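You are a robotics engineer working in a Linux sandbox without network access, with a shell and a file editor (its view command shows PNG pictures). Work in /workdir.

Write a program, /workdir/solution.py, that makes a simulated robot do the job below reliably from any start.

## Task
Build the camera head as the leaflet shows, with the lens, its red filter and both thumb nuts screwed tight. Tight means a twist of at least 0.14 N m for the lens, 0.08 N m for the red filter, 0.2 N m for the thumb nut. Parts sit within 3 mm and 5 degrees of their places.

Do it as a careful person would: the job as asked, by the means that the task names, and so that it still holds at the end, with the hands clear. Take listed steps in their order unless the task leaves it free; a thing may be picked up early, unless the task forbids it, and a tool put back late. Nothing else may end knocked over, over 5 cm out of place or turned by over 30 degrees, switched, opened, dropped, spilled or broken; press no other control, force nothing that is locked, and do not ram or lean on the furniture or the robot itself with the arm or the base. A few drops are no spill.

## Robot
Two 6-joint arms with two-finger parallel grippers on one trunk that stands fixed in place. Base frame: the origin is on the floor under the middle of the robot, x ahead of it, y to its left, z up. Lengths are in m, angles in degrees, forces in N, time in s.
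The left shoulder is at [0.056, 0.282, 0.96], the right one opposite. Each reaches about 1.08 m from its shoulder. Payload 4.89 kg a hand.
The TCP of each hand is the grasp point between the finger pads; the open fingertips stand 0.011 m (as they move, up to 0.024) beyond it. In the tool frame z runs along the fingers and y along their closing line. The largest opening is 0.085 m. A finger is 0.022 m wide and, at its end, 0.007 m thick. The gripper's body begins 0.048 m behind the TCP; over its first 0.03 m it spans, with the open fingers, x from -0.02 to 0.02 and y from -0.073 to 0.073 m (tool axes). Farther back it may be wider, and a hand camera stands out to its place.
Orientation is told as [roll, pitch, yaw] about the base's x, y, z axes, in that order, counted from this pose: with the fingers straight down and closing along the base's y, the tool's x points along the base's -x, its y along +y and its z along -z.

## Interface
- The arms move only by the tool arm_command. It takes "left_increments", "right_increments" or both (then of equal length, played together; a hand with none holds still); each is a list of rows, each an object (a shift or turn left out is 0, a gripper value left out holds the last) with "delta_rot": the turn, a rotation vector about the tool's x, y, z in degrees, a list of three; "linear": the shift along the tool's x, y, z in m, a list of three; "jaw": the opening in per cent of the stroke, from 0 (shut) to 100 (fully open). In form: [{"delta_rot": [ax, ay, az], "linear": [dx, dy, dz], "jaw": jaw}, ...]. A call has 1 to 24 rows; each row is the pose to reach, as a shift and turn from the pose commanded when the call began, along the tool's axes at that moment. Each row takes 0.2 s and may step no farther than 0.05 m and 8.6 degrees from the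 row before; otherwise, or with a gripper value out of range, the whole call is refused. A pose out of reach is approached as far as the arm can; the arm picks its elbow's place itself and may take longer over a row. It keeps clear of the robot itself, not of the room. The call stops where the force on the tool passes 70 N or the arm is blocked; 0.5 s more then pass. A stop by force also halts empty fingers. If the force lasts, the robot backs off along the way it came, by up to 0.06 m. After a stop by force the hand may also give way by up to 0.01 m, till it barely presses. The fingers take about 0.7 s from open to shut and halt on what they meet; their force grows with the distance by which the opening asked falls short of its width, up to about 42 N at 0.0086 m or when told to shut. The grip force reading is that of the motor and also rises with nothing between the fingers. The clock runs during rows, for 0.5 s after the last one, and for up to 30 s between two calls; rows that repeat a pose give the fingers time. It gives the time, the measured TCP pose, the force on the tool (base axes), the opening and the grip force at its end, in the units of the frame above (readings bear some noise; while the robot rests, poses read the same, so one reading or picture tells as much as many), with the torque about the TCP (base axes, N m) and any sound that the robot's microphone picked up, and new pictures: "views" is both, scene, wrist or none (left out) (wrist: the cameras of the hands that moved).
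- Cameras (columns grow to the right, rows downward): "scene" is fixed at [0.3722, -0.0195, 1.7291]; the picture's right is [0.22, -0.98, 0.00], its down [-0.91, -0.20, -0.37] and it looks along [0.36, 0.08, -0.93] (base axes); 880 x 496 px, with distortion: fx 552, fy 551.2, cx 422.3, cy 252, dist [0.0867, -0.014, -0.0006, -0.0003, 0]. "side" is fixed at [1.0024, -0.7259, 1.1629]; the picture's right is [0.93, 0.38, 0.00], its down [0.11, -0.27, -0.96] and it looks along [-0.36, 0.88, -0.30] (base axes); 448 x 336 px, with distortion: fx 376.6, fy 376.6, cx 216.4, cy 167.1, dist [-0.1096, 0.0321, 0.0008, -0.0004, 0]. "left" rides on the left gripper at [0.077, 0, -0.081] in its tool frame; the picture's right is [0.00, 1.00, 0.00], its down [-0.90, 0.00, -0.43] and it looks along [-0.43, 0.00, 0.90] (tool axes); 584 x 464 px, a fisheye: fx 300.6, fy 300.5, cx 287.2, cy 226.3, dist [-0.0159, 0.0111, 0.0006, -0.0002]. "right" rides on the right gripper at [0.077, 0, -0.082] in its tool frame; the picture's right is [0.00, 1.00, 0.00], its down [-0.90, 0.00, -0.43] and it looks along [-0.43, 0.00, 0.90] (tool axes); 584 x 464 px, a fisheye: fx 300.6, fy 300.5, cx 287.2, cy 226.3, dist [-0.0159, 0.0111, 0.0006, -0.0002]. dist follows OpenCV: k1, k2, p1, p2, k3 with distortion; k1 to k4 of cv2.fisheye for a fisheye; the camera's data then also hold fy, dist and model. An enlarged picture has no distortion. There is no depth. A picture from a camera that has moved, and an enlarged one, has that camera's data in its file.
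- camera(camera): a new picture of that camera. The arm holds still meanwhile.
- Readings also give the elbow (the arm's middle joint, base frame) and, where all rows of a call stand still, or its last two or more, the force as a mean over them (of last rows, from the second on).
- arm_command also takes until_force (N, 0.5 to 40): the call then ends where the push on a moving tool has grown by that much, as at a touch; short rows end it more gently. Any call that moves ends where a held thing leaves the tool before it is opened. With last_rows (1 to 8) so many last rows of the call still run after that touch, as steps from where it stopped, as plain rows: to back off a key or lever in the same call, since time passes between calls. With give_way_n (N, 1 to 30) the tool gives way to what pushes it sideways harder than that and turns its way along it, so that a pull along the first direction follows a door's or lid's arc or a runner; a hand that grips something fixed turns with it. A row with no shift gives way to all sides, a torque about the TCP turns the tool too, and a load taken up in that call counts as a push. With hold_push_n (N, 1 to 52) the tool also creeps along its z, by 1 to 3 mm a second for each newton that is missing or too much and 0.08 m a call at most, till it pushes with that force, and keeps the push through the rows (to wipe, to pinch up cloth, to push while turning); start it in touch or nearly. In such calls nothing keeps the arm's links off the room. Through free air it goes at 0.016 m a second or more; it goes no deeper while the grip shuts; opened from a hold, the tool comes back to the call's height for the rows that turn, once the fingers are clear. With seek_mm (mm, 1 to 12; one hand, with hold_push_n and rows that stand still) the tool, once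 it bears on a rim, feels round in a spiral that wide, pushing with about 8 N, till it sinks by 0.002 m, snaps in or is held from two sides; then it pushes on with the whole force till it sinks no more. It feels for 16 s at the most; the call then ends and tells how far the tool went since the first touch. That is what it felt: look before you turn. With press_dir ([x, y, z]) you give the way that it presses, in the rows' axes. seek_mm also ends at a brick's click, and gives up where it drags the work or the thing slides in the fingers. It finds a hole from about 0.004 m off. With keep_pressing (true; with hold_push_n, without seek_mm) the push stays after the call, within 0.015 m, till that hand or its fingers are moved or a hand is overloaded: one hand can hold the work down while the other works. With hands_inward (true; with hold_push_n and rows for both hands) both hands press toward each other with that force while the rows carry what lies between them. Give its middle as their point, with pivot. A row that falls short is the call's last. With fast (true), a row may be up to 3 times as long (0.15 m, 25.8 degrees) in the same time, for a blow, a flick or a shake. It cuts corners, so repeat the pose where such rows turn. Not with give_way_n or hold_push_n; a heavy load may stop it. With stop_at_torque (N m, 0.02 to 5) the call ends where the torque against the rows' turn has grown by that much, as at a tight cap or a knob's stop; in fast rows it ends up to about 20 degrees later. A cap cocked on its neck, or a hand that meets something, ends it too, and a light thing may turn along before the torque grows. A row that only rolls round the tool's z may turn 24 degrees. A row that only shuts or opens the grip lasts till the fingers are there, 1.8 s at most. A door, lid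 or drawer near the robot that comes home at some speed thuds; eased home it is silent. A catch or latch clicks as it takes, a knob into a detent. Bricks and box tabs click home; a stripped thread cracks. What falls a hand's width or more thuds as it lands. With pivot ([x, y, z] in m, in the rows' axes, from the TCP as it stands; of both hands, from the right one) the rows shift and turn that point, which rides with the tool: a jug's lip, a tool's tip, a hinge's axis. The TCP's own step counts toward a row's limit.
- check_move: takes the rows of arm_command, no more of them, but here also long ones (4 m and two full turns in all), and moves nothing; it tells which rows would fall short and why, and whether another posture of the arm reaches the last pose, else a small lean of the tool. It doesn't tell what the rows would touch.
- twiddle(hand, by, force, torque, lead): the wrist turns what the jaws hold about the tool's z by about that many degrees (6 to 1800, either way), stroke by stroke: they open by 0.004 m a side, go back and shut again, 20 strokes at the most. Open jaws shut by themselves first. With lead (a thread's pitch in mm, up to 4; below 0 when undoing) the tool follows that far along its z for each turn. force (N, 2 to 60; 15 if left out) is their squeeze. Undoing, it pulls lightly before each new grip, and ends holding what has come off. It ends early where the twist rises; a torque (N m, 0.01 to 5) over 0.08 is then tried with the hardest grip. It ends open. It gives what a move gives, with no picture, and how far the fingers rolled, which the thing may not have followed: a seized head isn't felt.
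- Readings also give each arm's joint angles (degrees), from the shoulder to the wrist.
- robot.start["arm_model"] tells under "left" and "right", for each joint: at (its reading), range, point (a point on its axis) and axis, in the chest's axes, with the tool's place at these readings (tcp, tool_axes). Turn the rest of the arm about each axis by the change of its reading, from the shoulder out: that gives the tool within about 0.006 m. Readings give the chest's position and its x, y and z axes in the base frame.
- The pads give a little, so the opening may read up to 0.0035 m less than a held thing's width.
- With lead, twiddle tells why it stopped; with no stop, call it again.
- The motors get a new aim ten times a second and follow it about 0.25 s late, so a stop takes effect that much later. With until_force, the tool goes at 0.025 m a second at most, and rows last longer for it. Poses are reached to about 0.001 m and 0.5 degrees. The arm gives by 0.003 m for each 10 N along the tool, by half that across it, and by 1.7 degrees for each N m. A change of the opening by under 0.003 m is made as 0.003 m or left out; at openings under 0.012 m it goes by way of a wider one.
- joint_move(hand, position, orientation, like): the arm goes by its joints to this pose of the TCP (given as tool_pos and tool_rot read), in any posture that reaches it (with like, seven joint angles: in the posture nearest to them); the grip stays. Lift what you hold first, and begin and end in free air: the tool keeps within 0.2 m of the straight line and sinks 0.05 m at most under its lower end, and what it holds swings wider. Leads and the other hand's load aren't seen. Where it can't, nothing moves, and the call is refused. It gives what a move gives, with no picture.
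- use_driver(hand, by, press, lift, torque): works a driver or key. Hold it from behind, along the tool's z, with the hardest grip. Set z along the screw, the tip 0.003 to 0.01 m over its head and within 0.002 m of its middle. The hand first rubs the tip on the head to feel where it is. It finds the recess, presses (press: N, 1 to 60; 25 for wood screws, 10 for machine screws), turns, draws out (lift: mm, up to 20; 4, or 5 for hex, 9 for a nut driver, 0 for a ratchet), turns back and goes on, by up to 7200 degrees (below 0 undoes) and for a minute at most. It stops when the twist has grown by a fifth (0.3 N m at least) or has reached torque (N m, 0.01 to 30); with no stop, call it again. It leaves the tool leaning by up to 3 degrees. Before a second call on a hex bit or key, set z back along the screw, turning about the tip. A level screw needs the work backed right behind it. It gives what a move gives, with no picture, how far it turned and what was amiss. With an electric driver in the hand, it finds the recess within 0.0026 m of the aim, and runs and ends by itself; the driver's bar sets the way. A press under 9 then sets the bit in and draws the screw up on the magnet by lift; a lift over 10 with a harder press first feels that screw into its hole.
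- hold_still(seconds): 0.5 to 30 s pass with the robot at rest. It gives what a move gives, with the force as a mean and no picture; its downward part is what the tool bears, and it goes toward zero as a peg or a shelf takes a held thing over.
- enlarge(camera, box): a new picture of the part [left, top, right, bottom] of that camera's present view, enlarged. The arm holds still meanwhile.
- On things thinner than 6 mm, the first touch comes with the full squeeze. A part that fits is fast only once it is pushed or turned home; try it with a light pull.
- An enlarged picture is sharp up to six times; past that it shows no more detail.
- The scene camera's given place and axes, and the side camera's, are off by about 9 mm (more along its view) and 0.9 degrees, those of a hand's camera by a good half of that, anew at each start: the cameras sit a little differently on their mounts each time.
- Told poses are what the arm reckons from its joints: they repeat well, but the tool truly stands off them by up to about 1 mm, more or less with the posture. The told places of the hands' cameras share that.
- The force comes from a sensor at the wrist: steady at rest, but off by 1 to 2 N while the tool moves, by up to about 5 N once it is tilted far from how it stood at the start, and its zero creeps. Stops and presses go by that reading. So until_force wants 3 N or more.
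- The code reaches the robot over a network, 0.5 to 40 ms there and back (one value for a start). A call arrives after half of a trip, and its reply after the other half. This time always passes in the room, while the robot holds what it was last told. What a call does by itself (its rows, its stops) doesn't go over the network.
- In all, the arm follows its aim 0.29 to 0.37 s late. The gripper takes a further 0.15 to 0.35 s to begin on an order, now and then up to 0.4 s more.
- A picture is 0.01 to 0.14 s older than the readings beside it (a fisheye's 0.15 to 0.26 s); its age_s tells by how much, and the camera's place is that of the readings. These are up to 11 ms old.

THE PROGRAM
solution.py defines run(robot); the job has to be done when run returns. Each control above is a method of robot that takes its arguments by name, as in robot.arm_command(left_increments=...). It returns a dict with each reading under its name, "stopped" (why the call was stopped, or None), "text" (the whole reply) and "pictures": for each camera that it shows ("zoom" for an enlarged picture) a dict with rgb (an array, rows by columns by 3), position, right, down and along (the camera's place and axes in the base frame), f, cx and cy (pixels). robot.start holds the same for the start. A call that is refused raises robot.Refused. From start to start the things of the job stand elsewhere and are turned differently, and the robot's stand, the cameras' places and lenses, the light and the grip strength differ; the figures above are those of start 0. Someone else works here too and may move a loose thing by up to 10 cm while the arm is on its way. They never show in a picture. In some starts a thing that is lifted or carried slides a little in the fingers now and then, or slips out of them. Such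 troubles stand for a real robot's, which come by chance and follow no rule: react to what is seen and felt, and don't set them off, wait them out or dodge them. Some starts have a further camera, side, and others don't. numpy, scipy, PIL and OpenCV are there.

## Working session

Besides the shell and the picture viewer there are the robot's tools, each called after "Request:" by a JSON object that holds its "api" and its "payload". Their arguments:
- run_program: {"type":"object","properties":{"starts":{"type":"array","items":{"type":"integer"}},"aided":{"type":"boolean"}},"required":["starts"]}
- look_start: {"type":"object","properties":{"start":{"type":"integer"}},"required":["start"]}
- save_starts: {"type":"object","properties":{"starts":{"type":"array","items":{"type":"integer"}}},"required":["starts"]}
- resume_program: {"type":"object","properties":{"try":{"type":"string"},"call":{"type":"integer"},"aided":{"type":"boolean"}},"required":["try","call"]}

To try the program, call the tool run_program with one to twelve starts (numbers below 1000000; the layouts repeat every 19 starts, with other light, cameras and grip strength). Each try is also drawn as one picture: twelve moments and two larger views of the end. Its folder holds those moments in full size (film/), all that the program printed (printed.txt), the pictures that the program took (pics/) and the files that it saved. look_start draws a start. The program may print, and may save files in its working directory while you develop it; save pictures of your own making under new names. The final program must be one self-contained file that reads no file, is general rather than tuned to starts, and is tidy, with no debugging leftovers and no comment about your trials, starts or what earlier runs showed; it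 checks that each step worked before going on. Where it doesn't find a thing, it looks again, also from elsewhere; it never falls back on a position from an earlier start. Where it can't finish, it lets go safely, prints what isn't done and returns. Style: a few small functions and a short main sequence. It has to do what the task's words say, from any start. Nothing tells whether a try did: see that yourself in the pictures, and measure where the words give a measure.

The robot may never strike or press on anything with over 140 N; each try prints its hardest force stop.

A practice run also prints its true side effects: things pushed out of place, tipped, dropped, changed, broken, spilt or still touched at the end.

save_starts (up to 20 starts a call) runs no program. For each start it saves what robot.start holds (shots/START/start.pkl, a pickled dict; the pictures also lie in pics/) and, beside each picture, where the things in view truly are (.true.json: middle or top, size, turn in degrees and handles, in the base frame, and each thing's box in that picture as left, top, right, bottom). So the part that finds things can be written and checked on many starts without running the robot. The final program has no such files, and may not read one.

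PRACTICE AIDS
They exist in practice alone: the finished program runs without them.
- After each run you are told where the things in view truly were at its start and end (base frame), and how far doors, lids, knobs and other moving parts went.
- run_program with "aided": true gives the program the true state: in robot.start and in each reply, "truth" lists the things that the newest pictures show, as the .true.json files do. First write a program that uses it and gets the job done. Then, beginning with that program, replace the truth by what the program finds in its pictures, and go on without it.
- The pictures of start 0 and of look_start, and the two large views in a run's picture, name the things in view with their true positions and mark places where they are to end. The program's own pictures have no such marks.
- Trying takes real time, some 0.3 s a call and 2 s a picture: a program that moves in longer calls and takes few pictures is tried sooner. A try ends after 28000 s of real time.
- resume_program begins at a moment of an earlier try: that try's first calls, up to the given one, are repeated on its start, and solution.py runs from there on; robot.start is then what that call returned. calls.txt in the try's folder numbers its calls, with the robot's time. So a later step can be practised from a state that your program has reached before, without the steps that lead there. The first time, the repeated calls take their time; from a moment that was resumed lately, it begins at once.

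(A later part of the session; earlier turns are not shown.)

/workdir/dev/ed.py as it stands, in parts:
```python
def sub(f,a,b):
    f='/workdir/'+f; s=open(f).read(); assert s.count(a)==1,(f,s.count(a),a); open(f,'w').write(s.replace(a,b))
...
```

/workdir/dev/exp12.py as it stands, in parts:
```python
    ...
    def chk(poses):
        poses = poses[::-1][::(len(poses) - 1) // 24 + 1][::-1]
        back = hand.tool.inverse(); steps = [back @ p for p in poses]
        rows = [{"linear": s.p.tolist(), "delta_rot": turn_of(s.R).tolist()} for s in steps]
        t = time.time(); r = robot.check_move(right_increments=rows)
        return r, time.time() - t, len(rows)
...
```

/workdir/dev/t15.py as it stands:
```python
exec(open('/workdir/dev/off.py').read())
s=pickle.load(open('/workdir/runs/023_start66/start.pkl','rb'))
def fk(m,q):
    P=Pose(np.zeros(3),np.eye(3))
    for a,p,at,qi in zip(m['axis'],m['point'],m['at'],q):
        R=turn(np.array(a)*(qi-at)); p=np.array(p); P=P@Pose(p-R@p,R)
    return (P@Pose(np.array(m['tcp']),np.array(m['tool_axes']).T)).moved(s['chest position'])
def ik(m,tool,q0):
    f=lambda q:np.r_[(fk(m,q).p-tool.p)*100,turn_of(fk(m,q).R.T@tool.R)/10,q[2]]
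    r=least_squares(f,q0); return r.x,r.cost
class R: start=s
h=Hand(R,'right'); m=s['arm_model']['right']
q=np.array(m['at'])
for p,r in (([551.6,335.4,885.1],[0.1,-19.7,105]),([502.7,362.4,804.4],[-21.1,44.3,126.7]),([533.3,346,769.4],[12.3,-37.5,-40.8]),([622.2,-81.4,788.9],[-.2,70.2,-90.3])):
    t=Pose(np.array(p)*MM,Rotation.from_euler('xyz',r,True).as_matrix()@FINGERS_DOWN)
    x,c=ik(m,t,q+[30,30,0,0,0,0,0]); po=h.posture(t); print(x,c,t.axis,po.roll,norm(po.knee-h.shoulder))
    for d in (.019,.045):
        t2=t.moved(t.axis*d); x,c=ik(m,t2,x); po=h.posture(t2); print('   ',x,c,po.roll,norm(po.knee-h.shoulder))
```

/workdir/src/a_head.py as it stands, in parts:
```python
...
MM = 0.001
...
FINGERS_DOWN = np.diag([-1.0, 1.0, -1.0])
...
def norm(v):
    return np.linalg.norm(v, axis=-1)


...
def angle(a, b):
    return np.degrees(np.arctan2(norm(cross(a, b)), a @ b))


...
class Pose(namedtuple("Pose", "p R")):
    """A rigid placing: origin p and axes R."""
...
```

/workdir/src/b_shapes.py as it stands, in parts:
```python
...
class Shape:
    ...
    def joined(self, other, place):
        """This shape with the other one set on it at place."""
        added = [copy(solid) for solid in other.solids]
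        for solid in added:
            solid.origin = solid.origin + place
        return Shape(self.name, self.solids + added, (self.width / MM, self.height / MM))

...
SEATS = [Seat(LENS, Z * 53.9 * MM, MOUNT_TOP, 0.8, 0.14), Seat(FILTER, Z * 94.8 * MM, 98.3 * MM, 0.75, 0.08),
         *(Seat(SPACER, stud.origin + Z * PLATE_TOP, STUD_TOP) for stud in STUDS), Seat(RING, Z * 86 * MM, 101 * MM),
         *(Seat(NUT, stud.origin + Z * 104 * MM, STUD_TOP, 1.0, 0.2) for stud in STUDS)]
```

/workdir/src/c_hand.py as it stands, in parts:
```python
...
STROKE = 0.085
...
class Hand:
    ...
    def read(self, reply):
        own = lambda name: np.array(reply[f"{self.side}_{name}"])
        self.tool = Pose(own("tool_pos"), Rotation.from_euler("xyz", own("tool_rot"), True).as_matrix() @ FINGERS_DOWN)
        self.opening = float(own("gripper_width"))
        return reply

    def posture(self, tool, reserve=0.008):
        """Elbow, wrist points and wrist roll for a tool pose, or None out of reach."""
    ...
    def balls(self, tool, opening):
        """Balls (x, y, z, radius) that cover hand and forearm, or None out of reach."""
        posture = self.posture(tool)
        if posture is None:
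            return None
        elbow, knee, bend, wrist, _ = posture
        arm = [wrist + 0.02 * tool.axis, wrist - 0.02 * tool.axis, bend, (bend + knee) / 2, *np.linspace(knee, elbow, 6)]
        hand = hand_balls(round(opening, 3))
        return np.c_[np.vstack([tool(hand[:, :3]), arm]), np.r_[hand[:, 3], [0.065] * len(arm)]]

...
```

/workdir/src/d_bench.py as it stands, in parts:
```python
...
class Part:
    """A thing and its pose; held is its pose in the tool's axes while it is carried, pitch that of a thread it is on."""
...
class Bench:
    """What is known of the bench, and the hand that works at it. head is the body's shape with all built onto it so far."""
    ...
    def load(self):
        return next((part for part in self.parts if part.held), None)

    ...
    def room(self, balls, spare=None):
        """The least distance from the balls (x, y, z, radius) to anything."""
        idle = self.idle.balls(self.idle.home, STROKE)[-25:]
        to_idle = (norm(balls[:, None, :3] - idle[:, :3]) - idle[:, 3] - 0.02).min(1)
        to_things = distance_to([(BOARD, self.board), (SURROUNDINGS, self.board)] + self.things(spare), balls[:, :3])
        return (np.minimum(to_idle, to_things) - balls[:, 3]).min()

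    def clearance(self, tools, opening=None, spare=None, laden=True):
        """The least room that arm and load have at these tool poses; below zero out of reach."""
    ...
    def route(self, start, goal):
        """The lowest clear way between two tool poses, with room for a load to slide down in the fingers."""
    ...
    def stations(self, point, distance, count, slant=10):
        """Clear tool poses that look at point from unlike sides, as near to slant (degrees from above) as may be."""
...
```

```bash
cd /workdir && cat >> dev/t15.py <<'EOF'
out=pickle.load(open('/workdir/runs/024_start66/chk.pkl','rb'))
print(len(out), sum(r['text']!='every row is in reach' for _,r,_,_ in out))
for t,r,k,poses in out:
    if r['text']!='every row is in reach':
        t=Pose(*t); x=q+[30,30,0,0,0,0,0]
        for p in poses: x,c=ik(m,Pose(*p),x)
        print(k,t.p,'lean %.0f'%angle(t.axis,-Z),x.round(),r)
EOF
python3 dev/t15.py | tail -n +13 | cut -c1-900
```

```text
150 37
20 [ 0.72 -0.29  0.83] lean 13 [ -4.  33.   0. 100. 142.  81. 162.] {'stopped': None, 'text': 'right hand would fall short: row 14, 15, 16, 17, 18, 19, 20 (row 14: joint 6 at its end (1 is at the shoulder); short by 0.01 m and 89.0 degrees; another posture of the arm reaches the last pose)', 'right hand would fall short': 'row 14, 15, 16, 17, 18, 19, 20 (row 14: joint 6 at its end (1 is at the shoulder); short by 0.01 m and 89.0 degrees; another posture of the arm reaches the last pose)', 'pictures': {}}
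17 [ 0.71 -0.07  0.85] lean 71 [ 33.  58.   0.  92. 208. 141. 129.] {'stopped': None, 'text': 'right hand would fall short: row 14, 15, 16, 17 (row 14: joint 6 at its end (1 is at the shoulder); short by 0.006 m and 47.0 degrees; another posture of the arm reaches the last pose)', 'right hand would fall short': 'row 14, 15, 16, 17 (row 14: joint 6 at its end (1 is at the shoulder); short by 0.006 m and 47.0 degrees; another posture of the arm reaches the last pose)', 'pictures': {}}
20 [ 0.89 -0.22  0.83] lean 36 [ 14.  65.  -0.  41. 103. 126.  92.] {'stopped': None, 'text': 'right hand would fall short: row 18, 19, 20 (row 18: joint 3 at its end (1 is at the shoulder); short by 0.015 m and 155.0 degrees; another posture of the arm reaches the last pose)', 'right hand would fall short': 'row 18, 19, 20 (row 18: joint 3 at its end (1 is at the shoulder); short by 0.015 m and 155.0 degrees; another posture of the arm reaches the last pose)', 'pictures': {}}
21 [ 0.96 -0.09  0.82] lean 69 [ -0.  77.  -0.  49. 174.  33. 118.] {'stopped': None, 'text': 'right hand would fall short: row 18, 19, 20, 21 (row 18: joint 3 at its end (1 is at the shoulder); short by 0.029 m and 266.0 degrees; another posture of the arm reaches the last pose)', 'right hand would fall short': 'row 18, 19, 20, 21 (row 18: joint 3 at its end (1 is at the shoulder); short by 0.029 m and 266.0 degrees; another posture of the arm reaches the last pose)', 'pictures': {}}
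15 [ 0.58 -0.1   0.85] lean 41 [  3.  27.   0. 115. 142.  49.  85.] {'stopped': None, 'text': 'right hand would fall short: row 15 (row 15: joint 6 at its end (1 is at the shoulder); short by 0.008 m and 89.0 degrees; another posture of the arm reaches the last pose)', 'right hand would fall short': 'row 15 (row 15: joint 6 at its end (1 is at the shoulder); short by 0.008 m and 89.0 degrees; another posture of the arm reaches the last pose)', 'pictures': {}}
19 [0.76 0.01 0.85] lean 5 [ 24.  54.   0.  53. 105.  95. 116.] {'stopped': None, 'text': 'right hand would fall short: row 16, 17, 18, 19 (row 16: joint 6 at its end (1 is at the shoulder); short by 0.007 m and 82.0 degrees; another posture of the arm reaches the last pose)', 'right hand would fall short': 'row 16, 17, 18, 19 (row 16: joint 6 at its end (1 is at the shoulder); short by 0.007 m and 82.0 degrees; another posture of the arm reaches the last pose)', 'pictures': {}}
20 [ 0.72 -0.12  0.83] lean 33 [ 24.  50.   0.  67. 104. 121. 103.] {'stopped': None, 'text': 'right hand would fall short: row 18, 19, 20 (row 18: joint 6 at its end (1 is at the shoulder); short by 0.004 m and 91.0 degrees; another posture of the arm reaches the last pose)', 'right hand would fall short': 'row 18, 19, 20 (row 18: joint 6 at its end (1 is at the shoulder); short by 0.004 m and 91.0 degrees; another posture of the arm reaches the last pose)', 'pictures': {}}
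13 [0.38 0.07 0.8 ] lean 55 [ 62.  43.   0.  92. 109. 140. -42.] {'stopped': None, 'text': 'right hand would fall short: row 12, 13 (row 12: the arm would meet the other arm; short by 0.011 m and 3.0 degrees; no clear posture reaches the last pose from here; it does with the tool turned by [3.0, -9.0, 12.0] degrees about the base axes)', 'right hand would fall short': 'row 12, 13 (row 12: the arm would meet the other arm; short by 0.011 m and 3.0 degrees; no clear posture reaches the last pose from here; it does with the tool turned by [3.0, -9.0, 12.0] degrees about the base axes)', 'pictures': {}}
15 [0.44 0.12 0.8 ] lean 37 [ 33.  43.   0.  84. 102.  61. 106.] {'stopped': None, 'text': 'right hand would fall short: row 15 (row 15: joint 6 at its end (1 is at the shoulder); short by 0.004 m and 74.0 degrees; another posture of the arm reaches the last pose)', 'right hand would fall short': 'row 15 (row 15: joint 6 at its end (1 is at the shoulder); short by 0.004 m and 74.0 degrees; another posture of the arm reaches the last pose)', 'pictures': {}}
23 [ 0.87 -0.22  0.8 ] lean 44 [ 13.  56.   0.  79. 171. 119. 126.] {'stopped': None, 'text': 'right hand would fall short: row 17, 18, 19, 20, 21, 22, 23 (row 17: joint 6 at its end (1 is at the shoulder); short by 0.009 m and 85.0 degrees; another posture of the arm reaches the last pose)', 'right hand would fall short': 'row 17, 18, 19, 20, 21, 22, 23 (row 17: joint 6 at its end (1 is at the shoulder); short by 0.009 m and 85.0 degrees; another posture of the arm reaches the last pose)', 'pictures': {}}
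15 [ 0.71 -0.2   0.82] lean 26 [ -0.  34.  -0. 104. 152.  68.  92.] {'stopped': None, 'text': 'right hand would fall short: row 14, 15 (row 14: joint 6 at its end (1 is at the shoulder); short by 0.013 m and 99.0 degrees; another posture of the arm reaches the last pose)', 'right hand would fall short': 'row 14, 15 (row 14: joint 6 at its end (1 is at the shoulder); short by 0.013 m and 99.0 degrees; another posture of the arm reaches the last pose)', 'pictures': {}}
13 [0.44 0.12 0.81] lean 61 [ 61.  50.   0.  87. 124. 150. -30.] {'stopped': None, 'text': 'right hand would fall short: row 12, 13 (row 12: the arm would meet the other arm; short by 0.005 m and 2.0 degrees; no clear posture reaches the last pose from here; it does with the tool turned by [-2.0, -12.0, 9.0] degrees about the base axes)', 'right hand would fall short': 'row 12, 13 (row 12: the arm would meet the other arm; short by 0.005 m and 2.0 degrees; no clear posture reaches the last pose from here; it does with the tool turned by [-2.0, -12.0, 9.0] degrees about the base axes)', 'pictures': {}}
19 [ 0.73 -0.2   0.79] lean 43 [ 13.  68.   0.  35.  63. 107. 114.] {'stopped': None, 'text': 'right hand would fall short: row 16, 17, 18, 19 (row 16: joint 6 at its end (1 is at the shoulder); short by 0.01 m and 98.0 degrees; another posture of the arm reaches the last pose)', 'right hand would fall short': 'row 16, 17, 18, 19 (row 16: joint 6 at its end (1 is at the shoulder); short by 0.01 m and 98.0 degrees; another posture of the arm reaches the last pose)', 'pictures': {}}
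20 [ 0.69 -0.23  0.8 ] lean 24 [ 14.  38.  -0.  98. 141. 113. 137.] {'stopped': None, 'text': 'right hand would fall short: row 15, 16, 17, 18, 19, 20 (row 15: joint 6 at its end (1 is at the shoulder); short by 0.01 m and 85.0 degrees; another posture of the arm reaches the last pose)', 'right hand would fall short': 'row 15, 16, 17, 18, 19, 20 (row 15: joint 6 at its end (1 is at the shoulder); short by 0.01 m and 85.0 degrees; another posture of the arm reaches the last pose)', 'pictures': {}}
22 [ 0.96 -0.12  0.81] lean 61 [ -3.  80.   0.  25.  97.  30. 113.] {'stopped': None, 'text': 'right hand would fall short: row 16, 17, 18, 19, 20, 21, 22 (row 16: joint 3 at its end (1 is at the shoulder); short by 0.028 m and 263.0 degrees; another posture of the arm reaches the last pose)', 'right hand would fall short': 'row 16, 17, 18, 19, 20, 21, 22 (row 16: joint 3 at its end (1 is at the shoulder); short by 0.028 m and 263.0 degrees; another posture of the arm reaches the last pose)', 'pictures': {}}
17 [ 0.98 -0.08  0.81] lean 27 [ 15.  74.   0.  29. 128. 103. 117.] {'stopped': None, 'text': 'right hand would fall short: row 15, 16, 17 (row 15: joint 3 at its end (1 is at the shoulder); short by 0.021 m and 190.0 degrees; another posture of the arm reaches the last pose)', 'right hand would fall short': 'row 15, 16, 17 (row 15: joint 3 at its end (1 is at the shoulder); short by 0.021 m and 190.0 degrees; another posture of the arm reaches the last pose)', 'pictures': {}}
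19 [ 0.91 -0.19  0.84] lean 24 [  6.  53.  -0.  66. 143.  91.  91.] {'stopped': None, 'text': 'right hand would fall short: row 17, 18, 19 (row 17: joint 6 at its end (1 is at the shoulder); short by 0.01 m and 94.0 degrees; another posture of the arm reaches the last pose)', 'right hand would fall short': 'row 17, 18, 19 (row 17: joint 6 at its end (1 is at the shoulder); short by 0.01 m and 94.0 degrees; another posture of the arm reaches the last pose)', 'pictures': {}}
19 [ 0.62 -0.09  0.8 ] lean 21 [ 11.  33.   0. 108. 150.  71. 140.] {'stopped': None, 'text': 'right hand would fall short: row 14, 15, 16, 17, 18, 19 (row 14: joint 6 at its end (1 is at the shoulder); short by 0.008 m and 76.0 degrees; another posture of the arm reaches the last pose)', 'right hand would fall short': 'row 14, 15, 16, 17, 18, 19 (row 14: joint 6 at its end (1 is at the shoulder); short by 0.008 m and 76.0 degrees; another posture of the arm reaches the last pose)', 'pictures': {}}
20 [ 0.6  -0.16  0.8 ] lean 0 [ 13.  31.  -0. 106. 137.  90. 154.] {'stopped': None, 'text': 'right hand would fall short: row 14, 15, 16, 17, 18, 19, 20 (row 14: joint 6 at its end (1 is at the shoulder); short by 0.008 m and 84.0 degrees; another posture of the arm reaches the last pose)', 'right hand would fall short': 'row 14, 15, 16, 17, 18, 19, 20 (row 14: joint 6 at its end (1 is at the shoulder); short by 0.008 m and 84.0 degrees; another posture of the arm reaches the last pose)', 'pictures': {}}
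17 [0.47 0.14 0.82] lean 51 [ 58.  46.  -0.  92. 147. 140. 138.] {'stopped': None, 'text': 'right hand would fall short: row 17 (row 17: joint 6 at its end (1 is at the shoulder); short by 0.002 m and 37.0 degrees; another posture of the arm reaches the last pose)', 'right hand would fall short': 'row 17 (row 17: joint 6 at its end (1 is at the shoulder); short by 0.002 m and 37.0 degrees; another posture of the arm reaches the last pose)', 'pictures': {}}
22 [ 0.81 -0.1   0.83] lean 41 [  5.  71.   0.  25.  67.  60. 126.] {'stopped': None, 'text': 'right hand would fall short: row 16, 17, 18, 19, 20, 21, 22 (row 16: joint 6 at its end (1 is at the shoulder); short by 0.008 m and 88.0 degrees; another posture of the arm reaches the last pose)', 'right hand would fall short': 'row 16, 17, 18, 19, 20, 21, 22 (row 16: joint 6 at its end (1 is at the shoulder); short by 0.008 m and 88.0 degrees; another posture of the arm reaches the last pose)', 'pictures': {}}
16 [0.36 0.16 0.84] lean 49 [ 39.  37.   0. 123. 200.  58. 139.] {'stopped': None, 'text': 'right hand would fall short: row 15, 16 (row 15: joint 6 at its end (1 is at the shoulder); short by 0.003 m and 53.0 degrees; another posture of the arm reaches the last pose)', 'right hand would fall short': 'row 15, 16 (row 15: joint 6 at its end (1 is at the shoulder); short by 0.003 m and 53.0 degrees; another posture of the arm reaches the last pose)', 'pictures': {}}
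16 [ 0.58 -0.12  0.8 ] lean 41 [  2.  33.   0. 121. 162.  50.  83.] {'stopped': None, 'text': 'right hand would fall short: row 14, 15, 16 (row 14: joint 6 at its end (1 is at the shoulder); short by 0.008 m and 93.0 degrees; another posture of the arm reaches the last pose)', 'right hand would fall short': 'row 14, 15, 16 (row 14: joint 6 at its end (1 is at the shoulder); short by 0.008 m and 93.0 degrees; another posture of the arm reaches the last pose)', 'pictures': {}}
21 [ 0.68 -0.26  0.82] lean 43 [ -8.  44.   0.  79.  89.  62. 130.] {'stopped': None, 'text': 'right hand would fall short: row 14, 15, 16, 17, 18, 19, 20, 21 (row 14: joint 6 at its end (1 is at the shoulder); short by 0.011 m and 96.0 degrees; another posture of the arm reaches the last pose)', 'right hand would fall short': 'row 14, 15, 16, 17, 18, 19, 20, 21 (row 14: joint 6 at its end (1 is at the shoulder); short by 0.011 m and 96.0 degrees; another posture of the arm reaches the last pose)', 'pictures': {}}
19 [ 0.7  -0.24  0.79] lean 27 [ -5.  35.  -0. 110. 161.  67. 126.] {'stopped': None, 'text': 'right hand would fall short: row 14, 15, 16, 17, 18, 19 (row 14: joint 6 at its end (1 is at the shoulder); short by 0.011 m and 92.0 degrees; another posture of the arm reaches the last pose)', 'right hand would fall short': 'row 14, 15, 16, 17, 18, 19 (row 14: joint 6 at its end (1 is at the shoulder); short by 0.011 m and 92.0 degrees; another posture of the arm reaches the last pose)', 'pictures': {}}
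17 [ 0.68 -0.14  0.8 ] lean 23 [11. 48. -0. 69. 94. 85. 91.] {'stopped': None, 'text': 'right hand would fall short: row 15, 16, 17 (row 15: joint 6 at its end (1 is at the shoulder); short by 0.008 m and 99.0 degrees; another posture of the arm reaches the last pose)', 'right hand would fall short': 'row 15, 16, 17 (row 15: joint 6 at its end (1 is at the shoulder); short by 0.008 m and 99.0 degrees; another posture of the arm reaches the last pose)', 'pictures': {}}
15 [ 0.74 -0.32  0.85] lean 11 [ -3.  40.  -0.  78. 107.  89.  93.] {'stopped': None, 'text': 'right hand would fall short: row 14, 15 (row 14: joint 6 at its end (1 is at the shoulder); short by 0.016 m and 104.0 degrees; another posture of the arm reaches the last pose)', 'right hand would fall short': 'row 14, 15 (row 14: joint 6 at its end (1 is at the shoulder); short by 0.016 m and 104.0 degrees; another posture of the arm reaches the last pose)', 'pictures': {}}
18 [0.75 0.11 0.84] lean 28 [ 24.  52.   0.  70. 145.  73. 143.] {'stopped': None, 'text': 'right hand would fall short: row 14, 15, 16, 17, 18 (row 14: joint 6 at its end (1 is at the shoulder); short by 0.005 m and 72.0 degrees; another posture of the arm reaches the last pose)', 'right hand would fall short': 'row 14, 15, 16, 17, 18 (row 14: joint 6 at its end (1 is at the shoulder); short by 0.005 m and 72.0 degrees; another posture of the arm reaches the last pose)', 'pictures': {}}
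22 [ 0.79 -0.25  0.81] lean 12 [  2.  52.   0.  62. 102.  89. 141.] {'stopped': None, 'text': 'right hand would fall short: row 15, 16, 17, 18, 19, 20, 21, 22 (row 15: joint 6 at its end (1 is at the shoulder); short by 0.012 m and 98.0 degrees; another posture of the arm reaches the last pose)', 'right hand would fall short': 'row 15, 16, 17, 18, 19, 20, 21, 22 (row 15: joint 6 at its end (1 is at the shoulder); short by 0.012 m and 98.0 degrees; another posture of the arm reaches the last pose)', 'pictures': {}}
20 [ 0.6  -0.09  0.83] lean 56 [ 30.  44.  -0. 120. 215. 119. 138.] {'stopped': None, 'text': 'right hand would fall short: row 17, 18, 19, 20 (row 17: joint 6 at its end (1 is at the shoulder); short by 0.006 m and 62.0 degrees; another posture of the arm reaches the last pose)', 'right hand would fall short': 'row 17, 18, 19, 20 (row 17: joint 6 at its end (1 is at the shoulder); short by 0.006 m and 62.0 degrees; another posture of the arm reaches the last pose)', 'pictures': {}}
17 [0.51 0.09 0.8 ] lean 26 [ 32.  36.   0. 109. 167.  75. 162.] {'stopped': None, 'text': 'right hand would fall short: row 14, 15, 16, 17 (row 14: joint 6 at its end (1 is at the shoulder); short by 0.004 m and 60.0 degrees; another posture of the arm reaches the last pose)', 'right hand would fall short': 'row 14, 15, 16, 17 (row 14: joint 6 at its end (1 is at the shoulder); short by 0.004 m and 60.0 degrees; another posture of the arm reaches the last pose)', 'pictures': {}}
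19 [ 0.55 -0.1   0.8 ] lean 35 [ 14.  32.  -0. 131. 196.  76. 134.] {'stopped': None, 'text': 'right hand would fall short: row 15, 16, 17, 18, 19 (row 15: joint 6 at its end (1 is at the shoulder); short by 0.007 m and 74.0 degrees; another posture of the arm reaches the last pose)', 'right hand would fall short': 'row 15, 16, 17, 18, 19 (row 15: joint 6 at its end (1 is at the shoulder); short by 0.007 m and 74.0 degrees; another posture of the arm reaches the last pose)', 'pictures': {}}
15 [0.47 0.12 0.84] lean 16 [ 43.  32.   0. 103. 150.  94. 135.] {'stopped': None, 'text': 'right hand would fall short: row 14, 15 (row 14: joint 6 at its end (1 is at the shoulder); short by 0.004 m and 61.0 degrees; another posture of the arm reaches the last pose)', 'right hand would fall short': 'row 14, 15 (row 14: joint 6 at its end (1 is at the shoulder); short by 0.004 m and 61.0 degrees; another posture of the arm reaches the last pose)', 'pictures': {}}
18 [ 0.69 -0.13  0.81] lean 9 [ 15.  37.  -0.  95. 140.  94. 132.] {'stopped': None, 'text': 'right hand would fall short: row 14, 15, 16, 17, 18 (row 14: joint 6 at its end (1 is at the shoulder); short by 0.008 m and 81.0 degrees; another posture of the arm reaches the last pose)', 'right hand would fall short': 'row 14, 15, 16, 17, 18 (row 14: joint 6 at its end (1 is at the shoulder); short by 0.008 m and 81.0 degrees; another posture of the arm reaches the last pose)', 'pictures': {}}
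23 [ 0.74 -0.2   0.8 ] lean 2 [  6.  43.   0.  85. 128.  88. 164.] {'stopped': None, 'text': 'right hand would fall short: row 15, 16, 17, 18, 19, 20, 21, 22, 23 (row 15: joint 6 at its end (1 is at the shoulder); short by 0.01 m and 86.0 degrees; another posture of the arm reaches the last pose)', 'right hand would fall short': 'row 15, 16, 17, 18, 19, 20, 21, 22, 23 (row 15: joint 6 at its end (1 is at the shoulder); short by 0.01 m and 86.0 degrees; another posture of the arm reaches the last pose)', 'pictures': {}}
15 [0.47 0.   0.81] lean 25 [ 24.  32.  -0. 101. 118.  70. 121.] {'stopped': None, 'text': 'right hand would fall short: row 13, 14, 15 (row 13: joint 6 at its end (1 is at the shoulder); short by 0.007 m and 84.0 degrees; another posture of the arm reaches the last pose)', 'right hand would fall short': 'row 13, 14, 15 (row 13: joint 6 at its end (1 is at the shoulder); short by 0.007 m and 84.0 degrees; another posture of the arm reaches the last pose)', 'pictures': {}}
19 [0.55 0.16 0.79] lean 64 [ 22.  53.   0.  91. 148.  27. 151.] {'stopped': None, 'text': 'right hand would fall short: row 15, 16, 17, 18, 19 (row 15: joint 6 at its end (1 is at the shoulder); short by 0.003 m and 60.0 degrees; another posture of the arm reaches the last pose)', 'right hand would fall short': 'row 15, 16, 17, 18, 19 (row 15: joint 6 at its end (1 is at the shoulder); short by 0.003 m and 60.0 degrees; another posture of the arm reaches the last pose)', 'pictures': {}}
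```

```bash
cd /workdir && cat >> dev/t15.py <<'EOF'
print('-----')
idle=Hand(R,'left'); ib=idle.balls(idle.home,STROKE)
def gap(t,n=25):
    b=h.balls(t,.049); d=norm(b[:,None,:3]-ib[-n:,:3])-ib[-n:,3]-b[:,3:]; i,j=np.unravel_index(d.argmin(),d.shape); return round(d.min(),3),i-len(b),j-n
t=Pose(np.array([502.7,362.4,804.4])*MM,Rotation.from_euler('xyz',[-21.1,44.3,126.7],True).as_matrix()@FINGERS_DOWN); print(gap(t),gap(t,len(ib)))
res=[]
for t,r,k,poses in out:
    g=min(gap(Pose(*p)) for p in poses); res.append((g,'other arm' in r['text'],r['text'][:60]))
for r in sorted(res)[:10]: print(r)
EOF
python3 dev/t15.py | sed -n '/-----/,$p'; ls shots/9/pics
```

```text
-----
(np.float64(0.129), np.int64(-9), np.int64(-21)) (np.float64(0.101), np.int64(-9), np.int64(-32))
((np.float64(0.082), np.int64(-9), np.int64(-21)), False, 'every row is in reach')
((np.float64(0.125), np.int64(-9), np.int64(-21)), False, 'every row is in reach')
((np.float64(0.125), np.int64(-9), np.int64(-21)), False, 'every row is in reach')
((np.float64(0.141), np.int64(-9), np.int64(-21)), False, 'every row is in reach')
((np.float64(0.15), np.int64(-9), np.int64(-21)), True, 'right hand would fall short: row 12, 13 (row 12: the arm wou')
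((np.float64(0.158), np.int64(-9), np.int64(-21)), False, 'every row is in reach')
((np.float64(0.159), np.int64(-9), np.int64(-21)), False, 'every row is in reach')
((np.float64(0.159), np.int64(-9), np.int64(-21)), True, 'right hand would fall short: row 12, 13 (row 12: the arm wou')
((np.float64(0.159), np.int64(-8), np.int64(-21)), False, 'every row is in reach')
((np.float64(0.167), np.int64(-9), np.int64(-21)), False, 'every row is in reach')
000_left.json
000_left.png
000_left.true.json
000_right.json
000_right.png
000_right.true.json
000_scene.json
000_scene.png
000_scene.true.json
000_side.json
000_side.png
000_side.true.json
```

View /workdir/runs/023_start66/film.png

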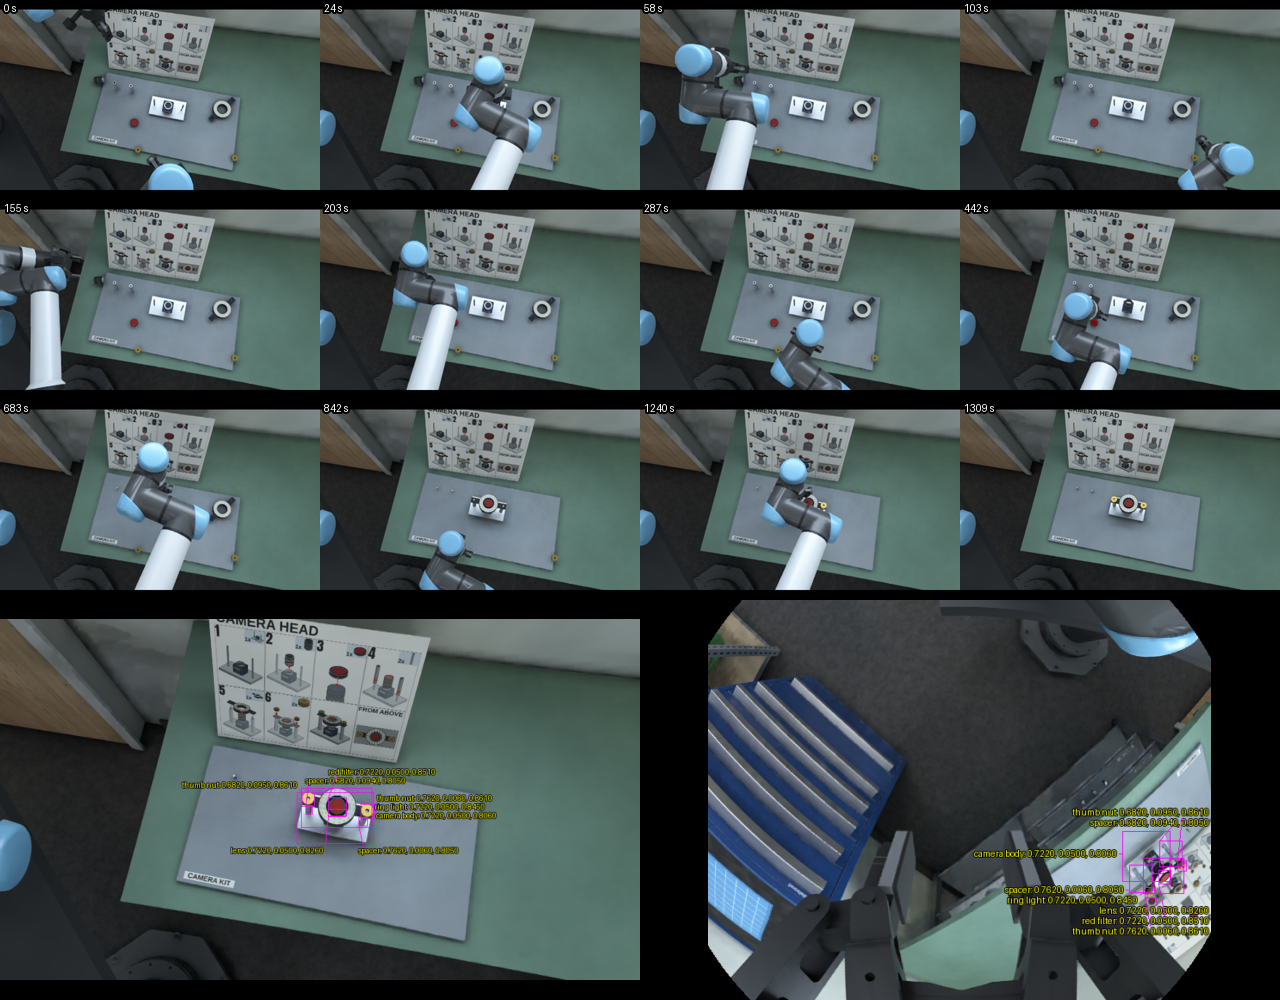

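```bash
cd /workdir && cat >> dev/t15.py <<'EOF'
print('=====')
po=idle.posture(idle.home); print(po)
up=np.linspace(idle.shoulder,po.elbow,7)+po.bend-po.knee
print(up)
def gap2(t):
    b=h.balls(t,.049); d=norm(b[:,None,:3]-up)-b[:,3:]; i,j=np.unravel_index(d.argmin(),d.shape); return round(float(d.min()),3),int(i-len(b)),int(j)
t=Pose(np.array([502.7,362.4,804.4])*MM,Rotation.from_euler('xyz',[-21.1,44.3,126.7],True).as_matrix()@FINGERS_DOWN); print(gap2(t))
res=[]
for t,r,k,poses in out:
    g=min(gap2(Pose(*p)) for p in poses); res.append((g,'other arm' in r['text'],r['text'][:130]))
for r in sorted(res)[:8]: print(r)
EOF
python3 dev/t15.py | sed -n '/=====/,$p'
```

```text
=====
Posture(elbow=array([-0.08,  0.28,  1.34]), knee=array([0.19, 0.55, 1.39]), bend=array([0.29, 0.46, 1.39]), wrist=array([0.36, 0.53, 1.39]), roll=np.float64(44.944799632970984))
[[0.15 0.32 0.96]
 [0.13 0.3  1.02]
 [0.11 0.28 1.09]
 [0.08 0.26 1.15]
 [0.06 0.23 1.21]
 [0.04 0.21 1.27]
 [0.01 0.19 1.34]]
(0.076, -8, 0)
((0.057, -9, 0), True, 'right hand would fall short: row 12, 13 (row 12: the arm would meet the other arm; short by 0.011 m and 3.0 degrees; no clear post')
((0.061, -9, 0), True, 'right hand would fall short: row 12, 13 (row 12: the arm would meet the other arm; short by 0.005 m and 2.0 degrees; no clear post')
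((0.07, -9, 0), False, 'every row is in reach')
((0.09, -8, 0), False, 'every row is in reach')
((0.102, -9, 0), False, 'right hand would fall short: row 17 (row 17: joint 6 at its end (1 is at the shoulder); short by 0.002 m and 37.0 degrees; another')
((0.122, -8, 2), False, 'every row is in reach')
((0.145, -8, 1), False, 'every row is in reach')
((0.148, -9, 1), False, 'every row is in reach')
```

```bash
cd /workdir && cat > dev/t16.py <<'EOF'
exec(open('/workdir/dev/off.py').read())
def bench_of(folder,call):
    st=pickle.load(open(f'/workdir/runs/{folder}/states.pkl','rb'))[call]
    class R: start=pickle.load(open(f'/workdir/runs/{folder}/start.pkl','rb'))
    b=Bench(R)
    if st['side']!='right': b.hand,b.idle=b.idle,b.hand
    b.board,b.body,b.leaflet,b.hand.mount=(Pose(*st[k]) for k in ('board','body','leaflet','mount'))
    shapes={s.shape.name:s.shape for s in SEATS}
    for name,pose,held in st['parts']:
        b.parts.append(Part(shapes[name],pose and Pose(*pose))); b.parts[-1].held=held and Pose(*held)
    for s in SEATS[:st['done']]: b.head=b.head.joined(s.shape,s.place)
    return b
def tp(p,r): return Pose(np.array(p)*MM,Rotation.from_euler('xyz',r,True).as_matrix()@FINGERS_DOWN)
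if __name__=='__main__':
    b=bench_of('023_start66',76); b.hand.tool=tp([502.8,362.8,920.6],[-21.1,44.3,126.7]); b.hand.opening=.055
    goal=b.stations(b.parts[-1].middle,.2,2,20)[0]
    print(b.clearance([b.hand.tool]),b.clearance([goal]),b.hand.posture(b.hand.tool,0))
    cl=b.clearance
    def spy(tools,*a,**k):
        r=cl(tools,*a,**k); print(len(tools),round(r,4),end=' | '); return r
    b.clearance=spy
    try: b.route(b.hand.tool,goal)
    except Failed as e: print(e)
EOF
python3 dev/t16.py
```

```text
-0.0016477577247561853 0.06185275073110926 Posture(elbow=array([ 0.24, -0.06,  1.1 ]), knee=array([0.41, 0.29, 1.08]), bend=array([0.29, 0.35, 1.08]), wrist=array([0.34, 0.44, 1.08]), roll=np.float64(-73.01730623734323))
1 -0.0016 | 1 0.0619 | 20 -0.0159 | 20 -0.0159 | 20 -0.0159 | 25 -0.0198 | 33 -0.0407 | 41 -1 | 53 -1 | 36 -0.0029 | 36 -0.0029 | 36 -0.0029 | 36 -0.0029 | 38 -0.0099 | 44 -0.0244 | 55 -0.0367 | 51 -0.0028 | 51 -0.0028 | 51 -0.0028 | 51 -0.0028 | 52 -0.005 | 55 -0.0103 | 62 -0.0183 | 89 -0.0027 | 89 -0.0027 | 89 -0.0027 | 89 -0.0027 | 89 -0.0036 | 91 -0.0053 | 94 -0.0081 | no clear way for the arm
```

```bash
cd /workdir && cat dev/ed.py && python3 - <<'EOF'
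exec(open('dev/ed.py').read())
sub('src/c_hand.py','''        """Balls (x, y, z, radius) that cover hand and forearm, or None out of reach."""''','''        """Balls (x, y, z, radius) that cover hand and arm, or None out of reach."""''')
sub('src/c_hand.py','''        arm = [wrist + 0.02 * tool.axis, wrist - 0.02 * tool.axis, bend, (bend + knee) / 2, *np.linspace(knee, elbow, 6)]
''','''        arm = [wrist + 0.02 * tool.axis, wrist - 0.02 * tool.axis, bend, (bend + knee) / 2, *np.linspace(knee, elbow, 6),
               *np.linspace(elbow, self.shoulder, 5) + bend - knee]
''')
sub('src/d_bench.py','''        idle = self.idle.balls(self.idle.home, STROKE)[-25:]
        to_idle = (norm(balls[:, None, :3] - idle[:, :3]) - idle[:, 3] - 0.02).min(1)
''','''        idle = self.idle.balls(self.idle.home, STROKE)[-30:]
        to_idle = (norm(balls[:, None, :3] - idle[:, :3]) - idle[:, 3] - 0.025).min(1)
''')
EOF
grep -n "linspace(elbow" src/c_hand.py; time python3 dev/t10.py
```

```text
def sub(f,a,b):
    f='/workdir/'+f; s=open(f).read(); assert s.count(a)==1,(f,s.count(a),a); open(f,'w').write(s.replace(a,b))
def between(f,a,b,new):
    f='/workdir/'+f; s=open(f).read(); i=s.index(a); j=s.index(b,i+1) if b else len(s); open(f,'w').write(s[:i]+new+s[j:])
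70:               *np.linspace(elbow, self.shoulder, 5) + bend - knee]
0 153s cpu 2 0/47 | 0/-85 | lens(89) [lean49 t40 r-45 g14 a0]>(5,-10)r4 r-19 c6.5 | filt(0) r30 c8.4 | spac(0) r77 c8.4 | spac(0) r74 c8.4 | ligh(0) [lean29 t29 r6 g7 a6]>(-19,-7)r-4 r70 c24.7 | nut(0) r17 c5.4 | nut(0) r-15 c5.4
1 163s cpu 2 0/94 | 0/-35 | lens(89) [lean29 t59 r-115 g14 a0]>(11,-8)r12 r-10 c22.1 | filt(0) r-30 c8.4 | spac(0) r74 c8.4 | spac(0) r84 c8.4 | ligh(11) [lean11 t0 r-66 g7 a0] r-60 c24.7 | nut(0) r54 c5.4 | nut(49) [lean40 t10 r37 g14 a0]>(3,-8)r3 r-75 c6.6
2 188s cpu 7 0/36 | 0/-96 | lens(89) [lean0 t90 r51 g14 a0]>(-25,-4)r31 [lean40 t50 r20 g14 a0]>(-6,-9)r0 r-29 c6.5 | filt(0) r-79 c8.4 | spac(0) r76 c8.4 | spac(0) r73 c8.4 | ligh(0) r60 c24.7 | nut(0) [lean40 t40 r72 g14 a6]>(1,-9)r-4 r26 c5.4 | nut(0) [lean29 t29 r1 g14 a6]>(-14,-7)r-7 r73 c8.4
3 183s cpu 3 0/34 | 0/-97 | lens(89) [lean29 t59 r-138 g14 a0]>(-16,-9)r-3 r-21 c7.7 | filt(32) [lean13 t20 r-15 g14 a0]>(-18,-1)r-5 r-41 c8.4 | spac(0) r74 c8.4 | spac(0) r72 c8.4 | ligh(0) r58 c24.7 | nut(0) [lean10 t10 r-3 g14 a0]>(-4,-9)r-4 r4 c5.4 | nut(0) r82 c6.6
4 158s cpu 3 0/45 | 0/-86 | lens(89) [lean39 t49 r-24 g14 a0]>(-2,-10)r5 r-30 c7.7 | filt(0) r29 c8.4 | spac(0) r75 c8.4 | spac(0) r73 c8.4 | ligh(10) [lean12 t20 r14 g7 a0]>(-18,-11)r5 r69 c24.7 | nut(0) r65 c10.2 | nut(0) r33 c5.4
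5 162s cpu 4 0/48 | 0/-83 | lens(89) [lean14 t80 r-8 g14 a0]>(-3,-12)r29 [lean50 t39 r16 g14 a0]>(-12,-10)r-4 r-7 c7.7 | filt(0) r-27 c8.4 | spac(0) r68 c8.4 | spac(0) r76 c8.4 | ligh(0) r72 c24.7 | nut(0) r78 c8.4 | nut(0) r-3 c5.4
6 164s cpu 2 0/48 | 0/-75 | lens(89) [lean49 t40 r-61 g14 a0]>(13,-8)r92 r-73 c26.2 | filt(25) [lean25 t0 r-52 g14 a0] r36 c8.4 | spac(0) r58 c8.4 | spac(0) r64 c8.4 | ligh(0) r76 c24.7 | nut(0) [lean10 t10 r2 g14 a0]>(-10,-8)r0 r58 c8.4 | nut(0) r4 c5.4
7 138s cpu 2 0/44 | 0/-86 | lens(89) [lean49 t40 r4 g14 a0]>(-6,-10)r6 r-30 c7.7 | filt(0) r-30 c8.4 | spac(0) r74 c8.4 | spac(0) r73 c8.4 | ligh(0) r69 c24.7 | nut(0) r24 c5.4 | nut(0) r-26 c5.4
8 162s cpu 5 0/40 | 0/-90 | lens(89) [lean14 t100 r24 g14 a0]>(-15,-10)r47 [lean50 t39 r22 g14 a0]>(7,-10)r-6 r-5 c11.2 | filt(0) r54 c8.4 | spac(0) r70 c8.4 | spac(0) r79 c8.4 | ligh(0) r64 c24.7 | nut(0) r80 c6.6 | nut(0) r-60 c5.4
9 176s cpu 5 0/48 | 0/-82 | lens(107) [lean2 t110 r88 g14 a0]>(0,-12)r37 [lean50 t40 r17 g14 a0]>(7,-11)r0 r-17 c6.5 | filt(0) r82 c8.4 | spac(0) r68 c8.4 | spac(0) r77 c8.4 | ligh(0) [lean10 t10 r7 g7 a0]>(-22,-7)r-4 r72 c24.7 | nut(0) r58 c8.4 | nut(0) r27 c5.4
10 144s cpu 2 0/57 | 0/-73 | lens(89) [lean49 t40 r13 g14 a0]>(0,-10)r-2 r-7 c6.5 | filt(0) r-77 c8.4 | spac(0) r77 c8.4 | spac(0) r76 c8.4 | ligh(0) r82 c24.7 | nut(0) r-62 c5.4 | nut(0) r-73 c6.6
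11 152s cpu 2 0/41 | 0/-89 | lens(89) [lean22 t70 r-25 g14 a0]>(-20,-11)r109 r35 c26.2 | filt(0) r-24 c8.4 | spac(0) r71 c8.4 | spac(0) r70 c8.4 | ligh(0) r65 c24.7 | nut(0) r1 c5.4 | nut(0) r70 c10.2
12 142s cpu 2 0/42 | 0/-89 | lens(89) [lean39 t50 r52 g14 a0]>(-10,-11)r4 r-33 c7.7 | filt(0) r-73 c8.4 | spac(0) r72 c8.4 | spac(0) r80 c8.4 | ligh(0) r66 c24.7 | nut(0) r52 c8.4 | nut(0) r-39 c5.4
13 160s cpu 2 0/51 | 0/-79 | lens(89) [lean49 t40 r-31 g14 a0]>(-14,-7)r-6 r-4 c7.7 | filt(0) r55 c8.4 | spac(0) r71 c8.4 | spac(0) r80 c8.4 | ligh(0) r75 c24.7 | nut(0) [lean10 t10 r-52 g14 a0]>(-8,-10)r2 r11 c5.4 | nut(0) r70 c8.4
14 175s cpu 4 0/50 | 0/-82 | lens(89) [lean39 t50 r41 g14 a0]>(-4,-8)r-4 r-15 c6.5 | filt(0) r44 c8.4 | spac(0) r70 c8.4 | spac(0) [lean10 t10 r0 g14 a0]>(-12,-10)r1 r77 c8.4 | ligh(13) [lean36 t50 r166 g7 a-6]>(-20,-10)r-30 r74 c24.7 | nut(0) r-29 c5.4 | nut(0) r-62 c5.4
15 146s cpu 2 0/41 | 0/-89 | lens(89) [lean49 t39 r43 g14 a0]>(3,-10)r0 r-23 c6.5 | filt(0) r86 c8.4 | spac(0) r71 c8.4 | spac(0) r70 c8.4 | ligh(0) r66 c24.7 | nut(0) r31 c5.4 | nut(0) r20 c5.4
16 158s cpu 2 0/37 | 0/-94 | lens(89) [lean49 t40 r11 g14 a0]>(-4,-10)r0 r-28 c6.5 | filt(0) r71 c8.4 | spac(0) r77 c8.4 | spac(0) r75 c8.4 | ligh(0) [lean10 t10 r3 g7 a0]>(-18,-10)r-2 r61 c24.7 | nut(0) r27 c5.4 | nut(0) r55 c8.4
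17 151s cpu 2 0/48 | 0/-82 | lens(89) [lean22 t70 r-145 g14 a0]>(-2,-10)r78 r42 c26.2 | filt(0) r-77 c8.4 | spac(0) r68 c8.4 | spac(0) r77 c8.4 | ligh(0) r72 c24.7 | nut(0) r-31 c5.4 | nut(0) r77 c10.2
18 141s cpu 2 0/43 | 0/-88 | lens(89) [lean49 t39 r28 g14 a0]>(-16,-4)r32 r-72 c26.2 | filt(0) r-42 c8.4 | spac(0) r73 c8.4 | spac(0) r81 c8.4 | ligh(0) r67 c24.7 | nut(0) r-46 c5.4 | nut(0) r-18 c5.4
real	0m57.273s
user	0m57.311s
sys	0m0.100s
```

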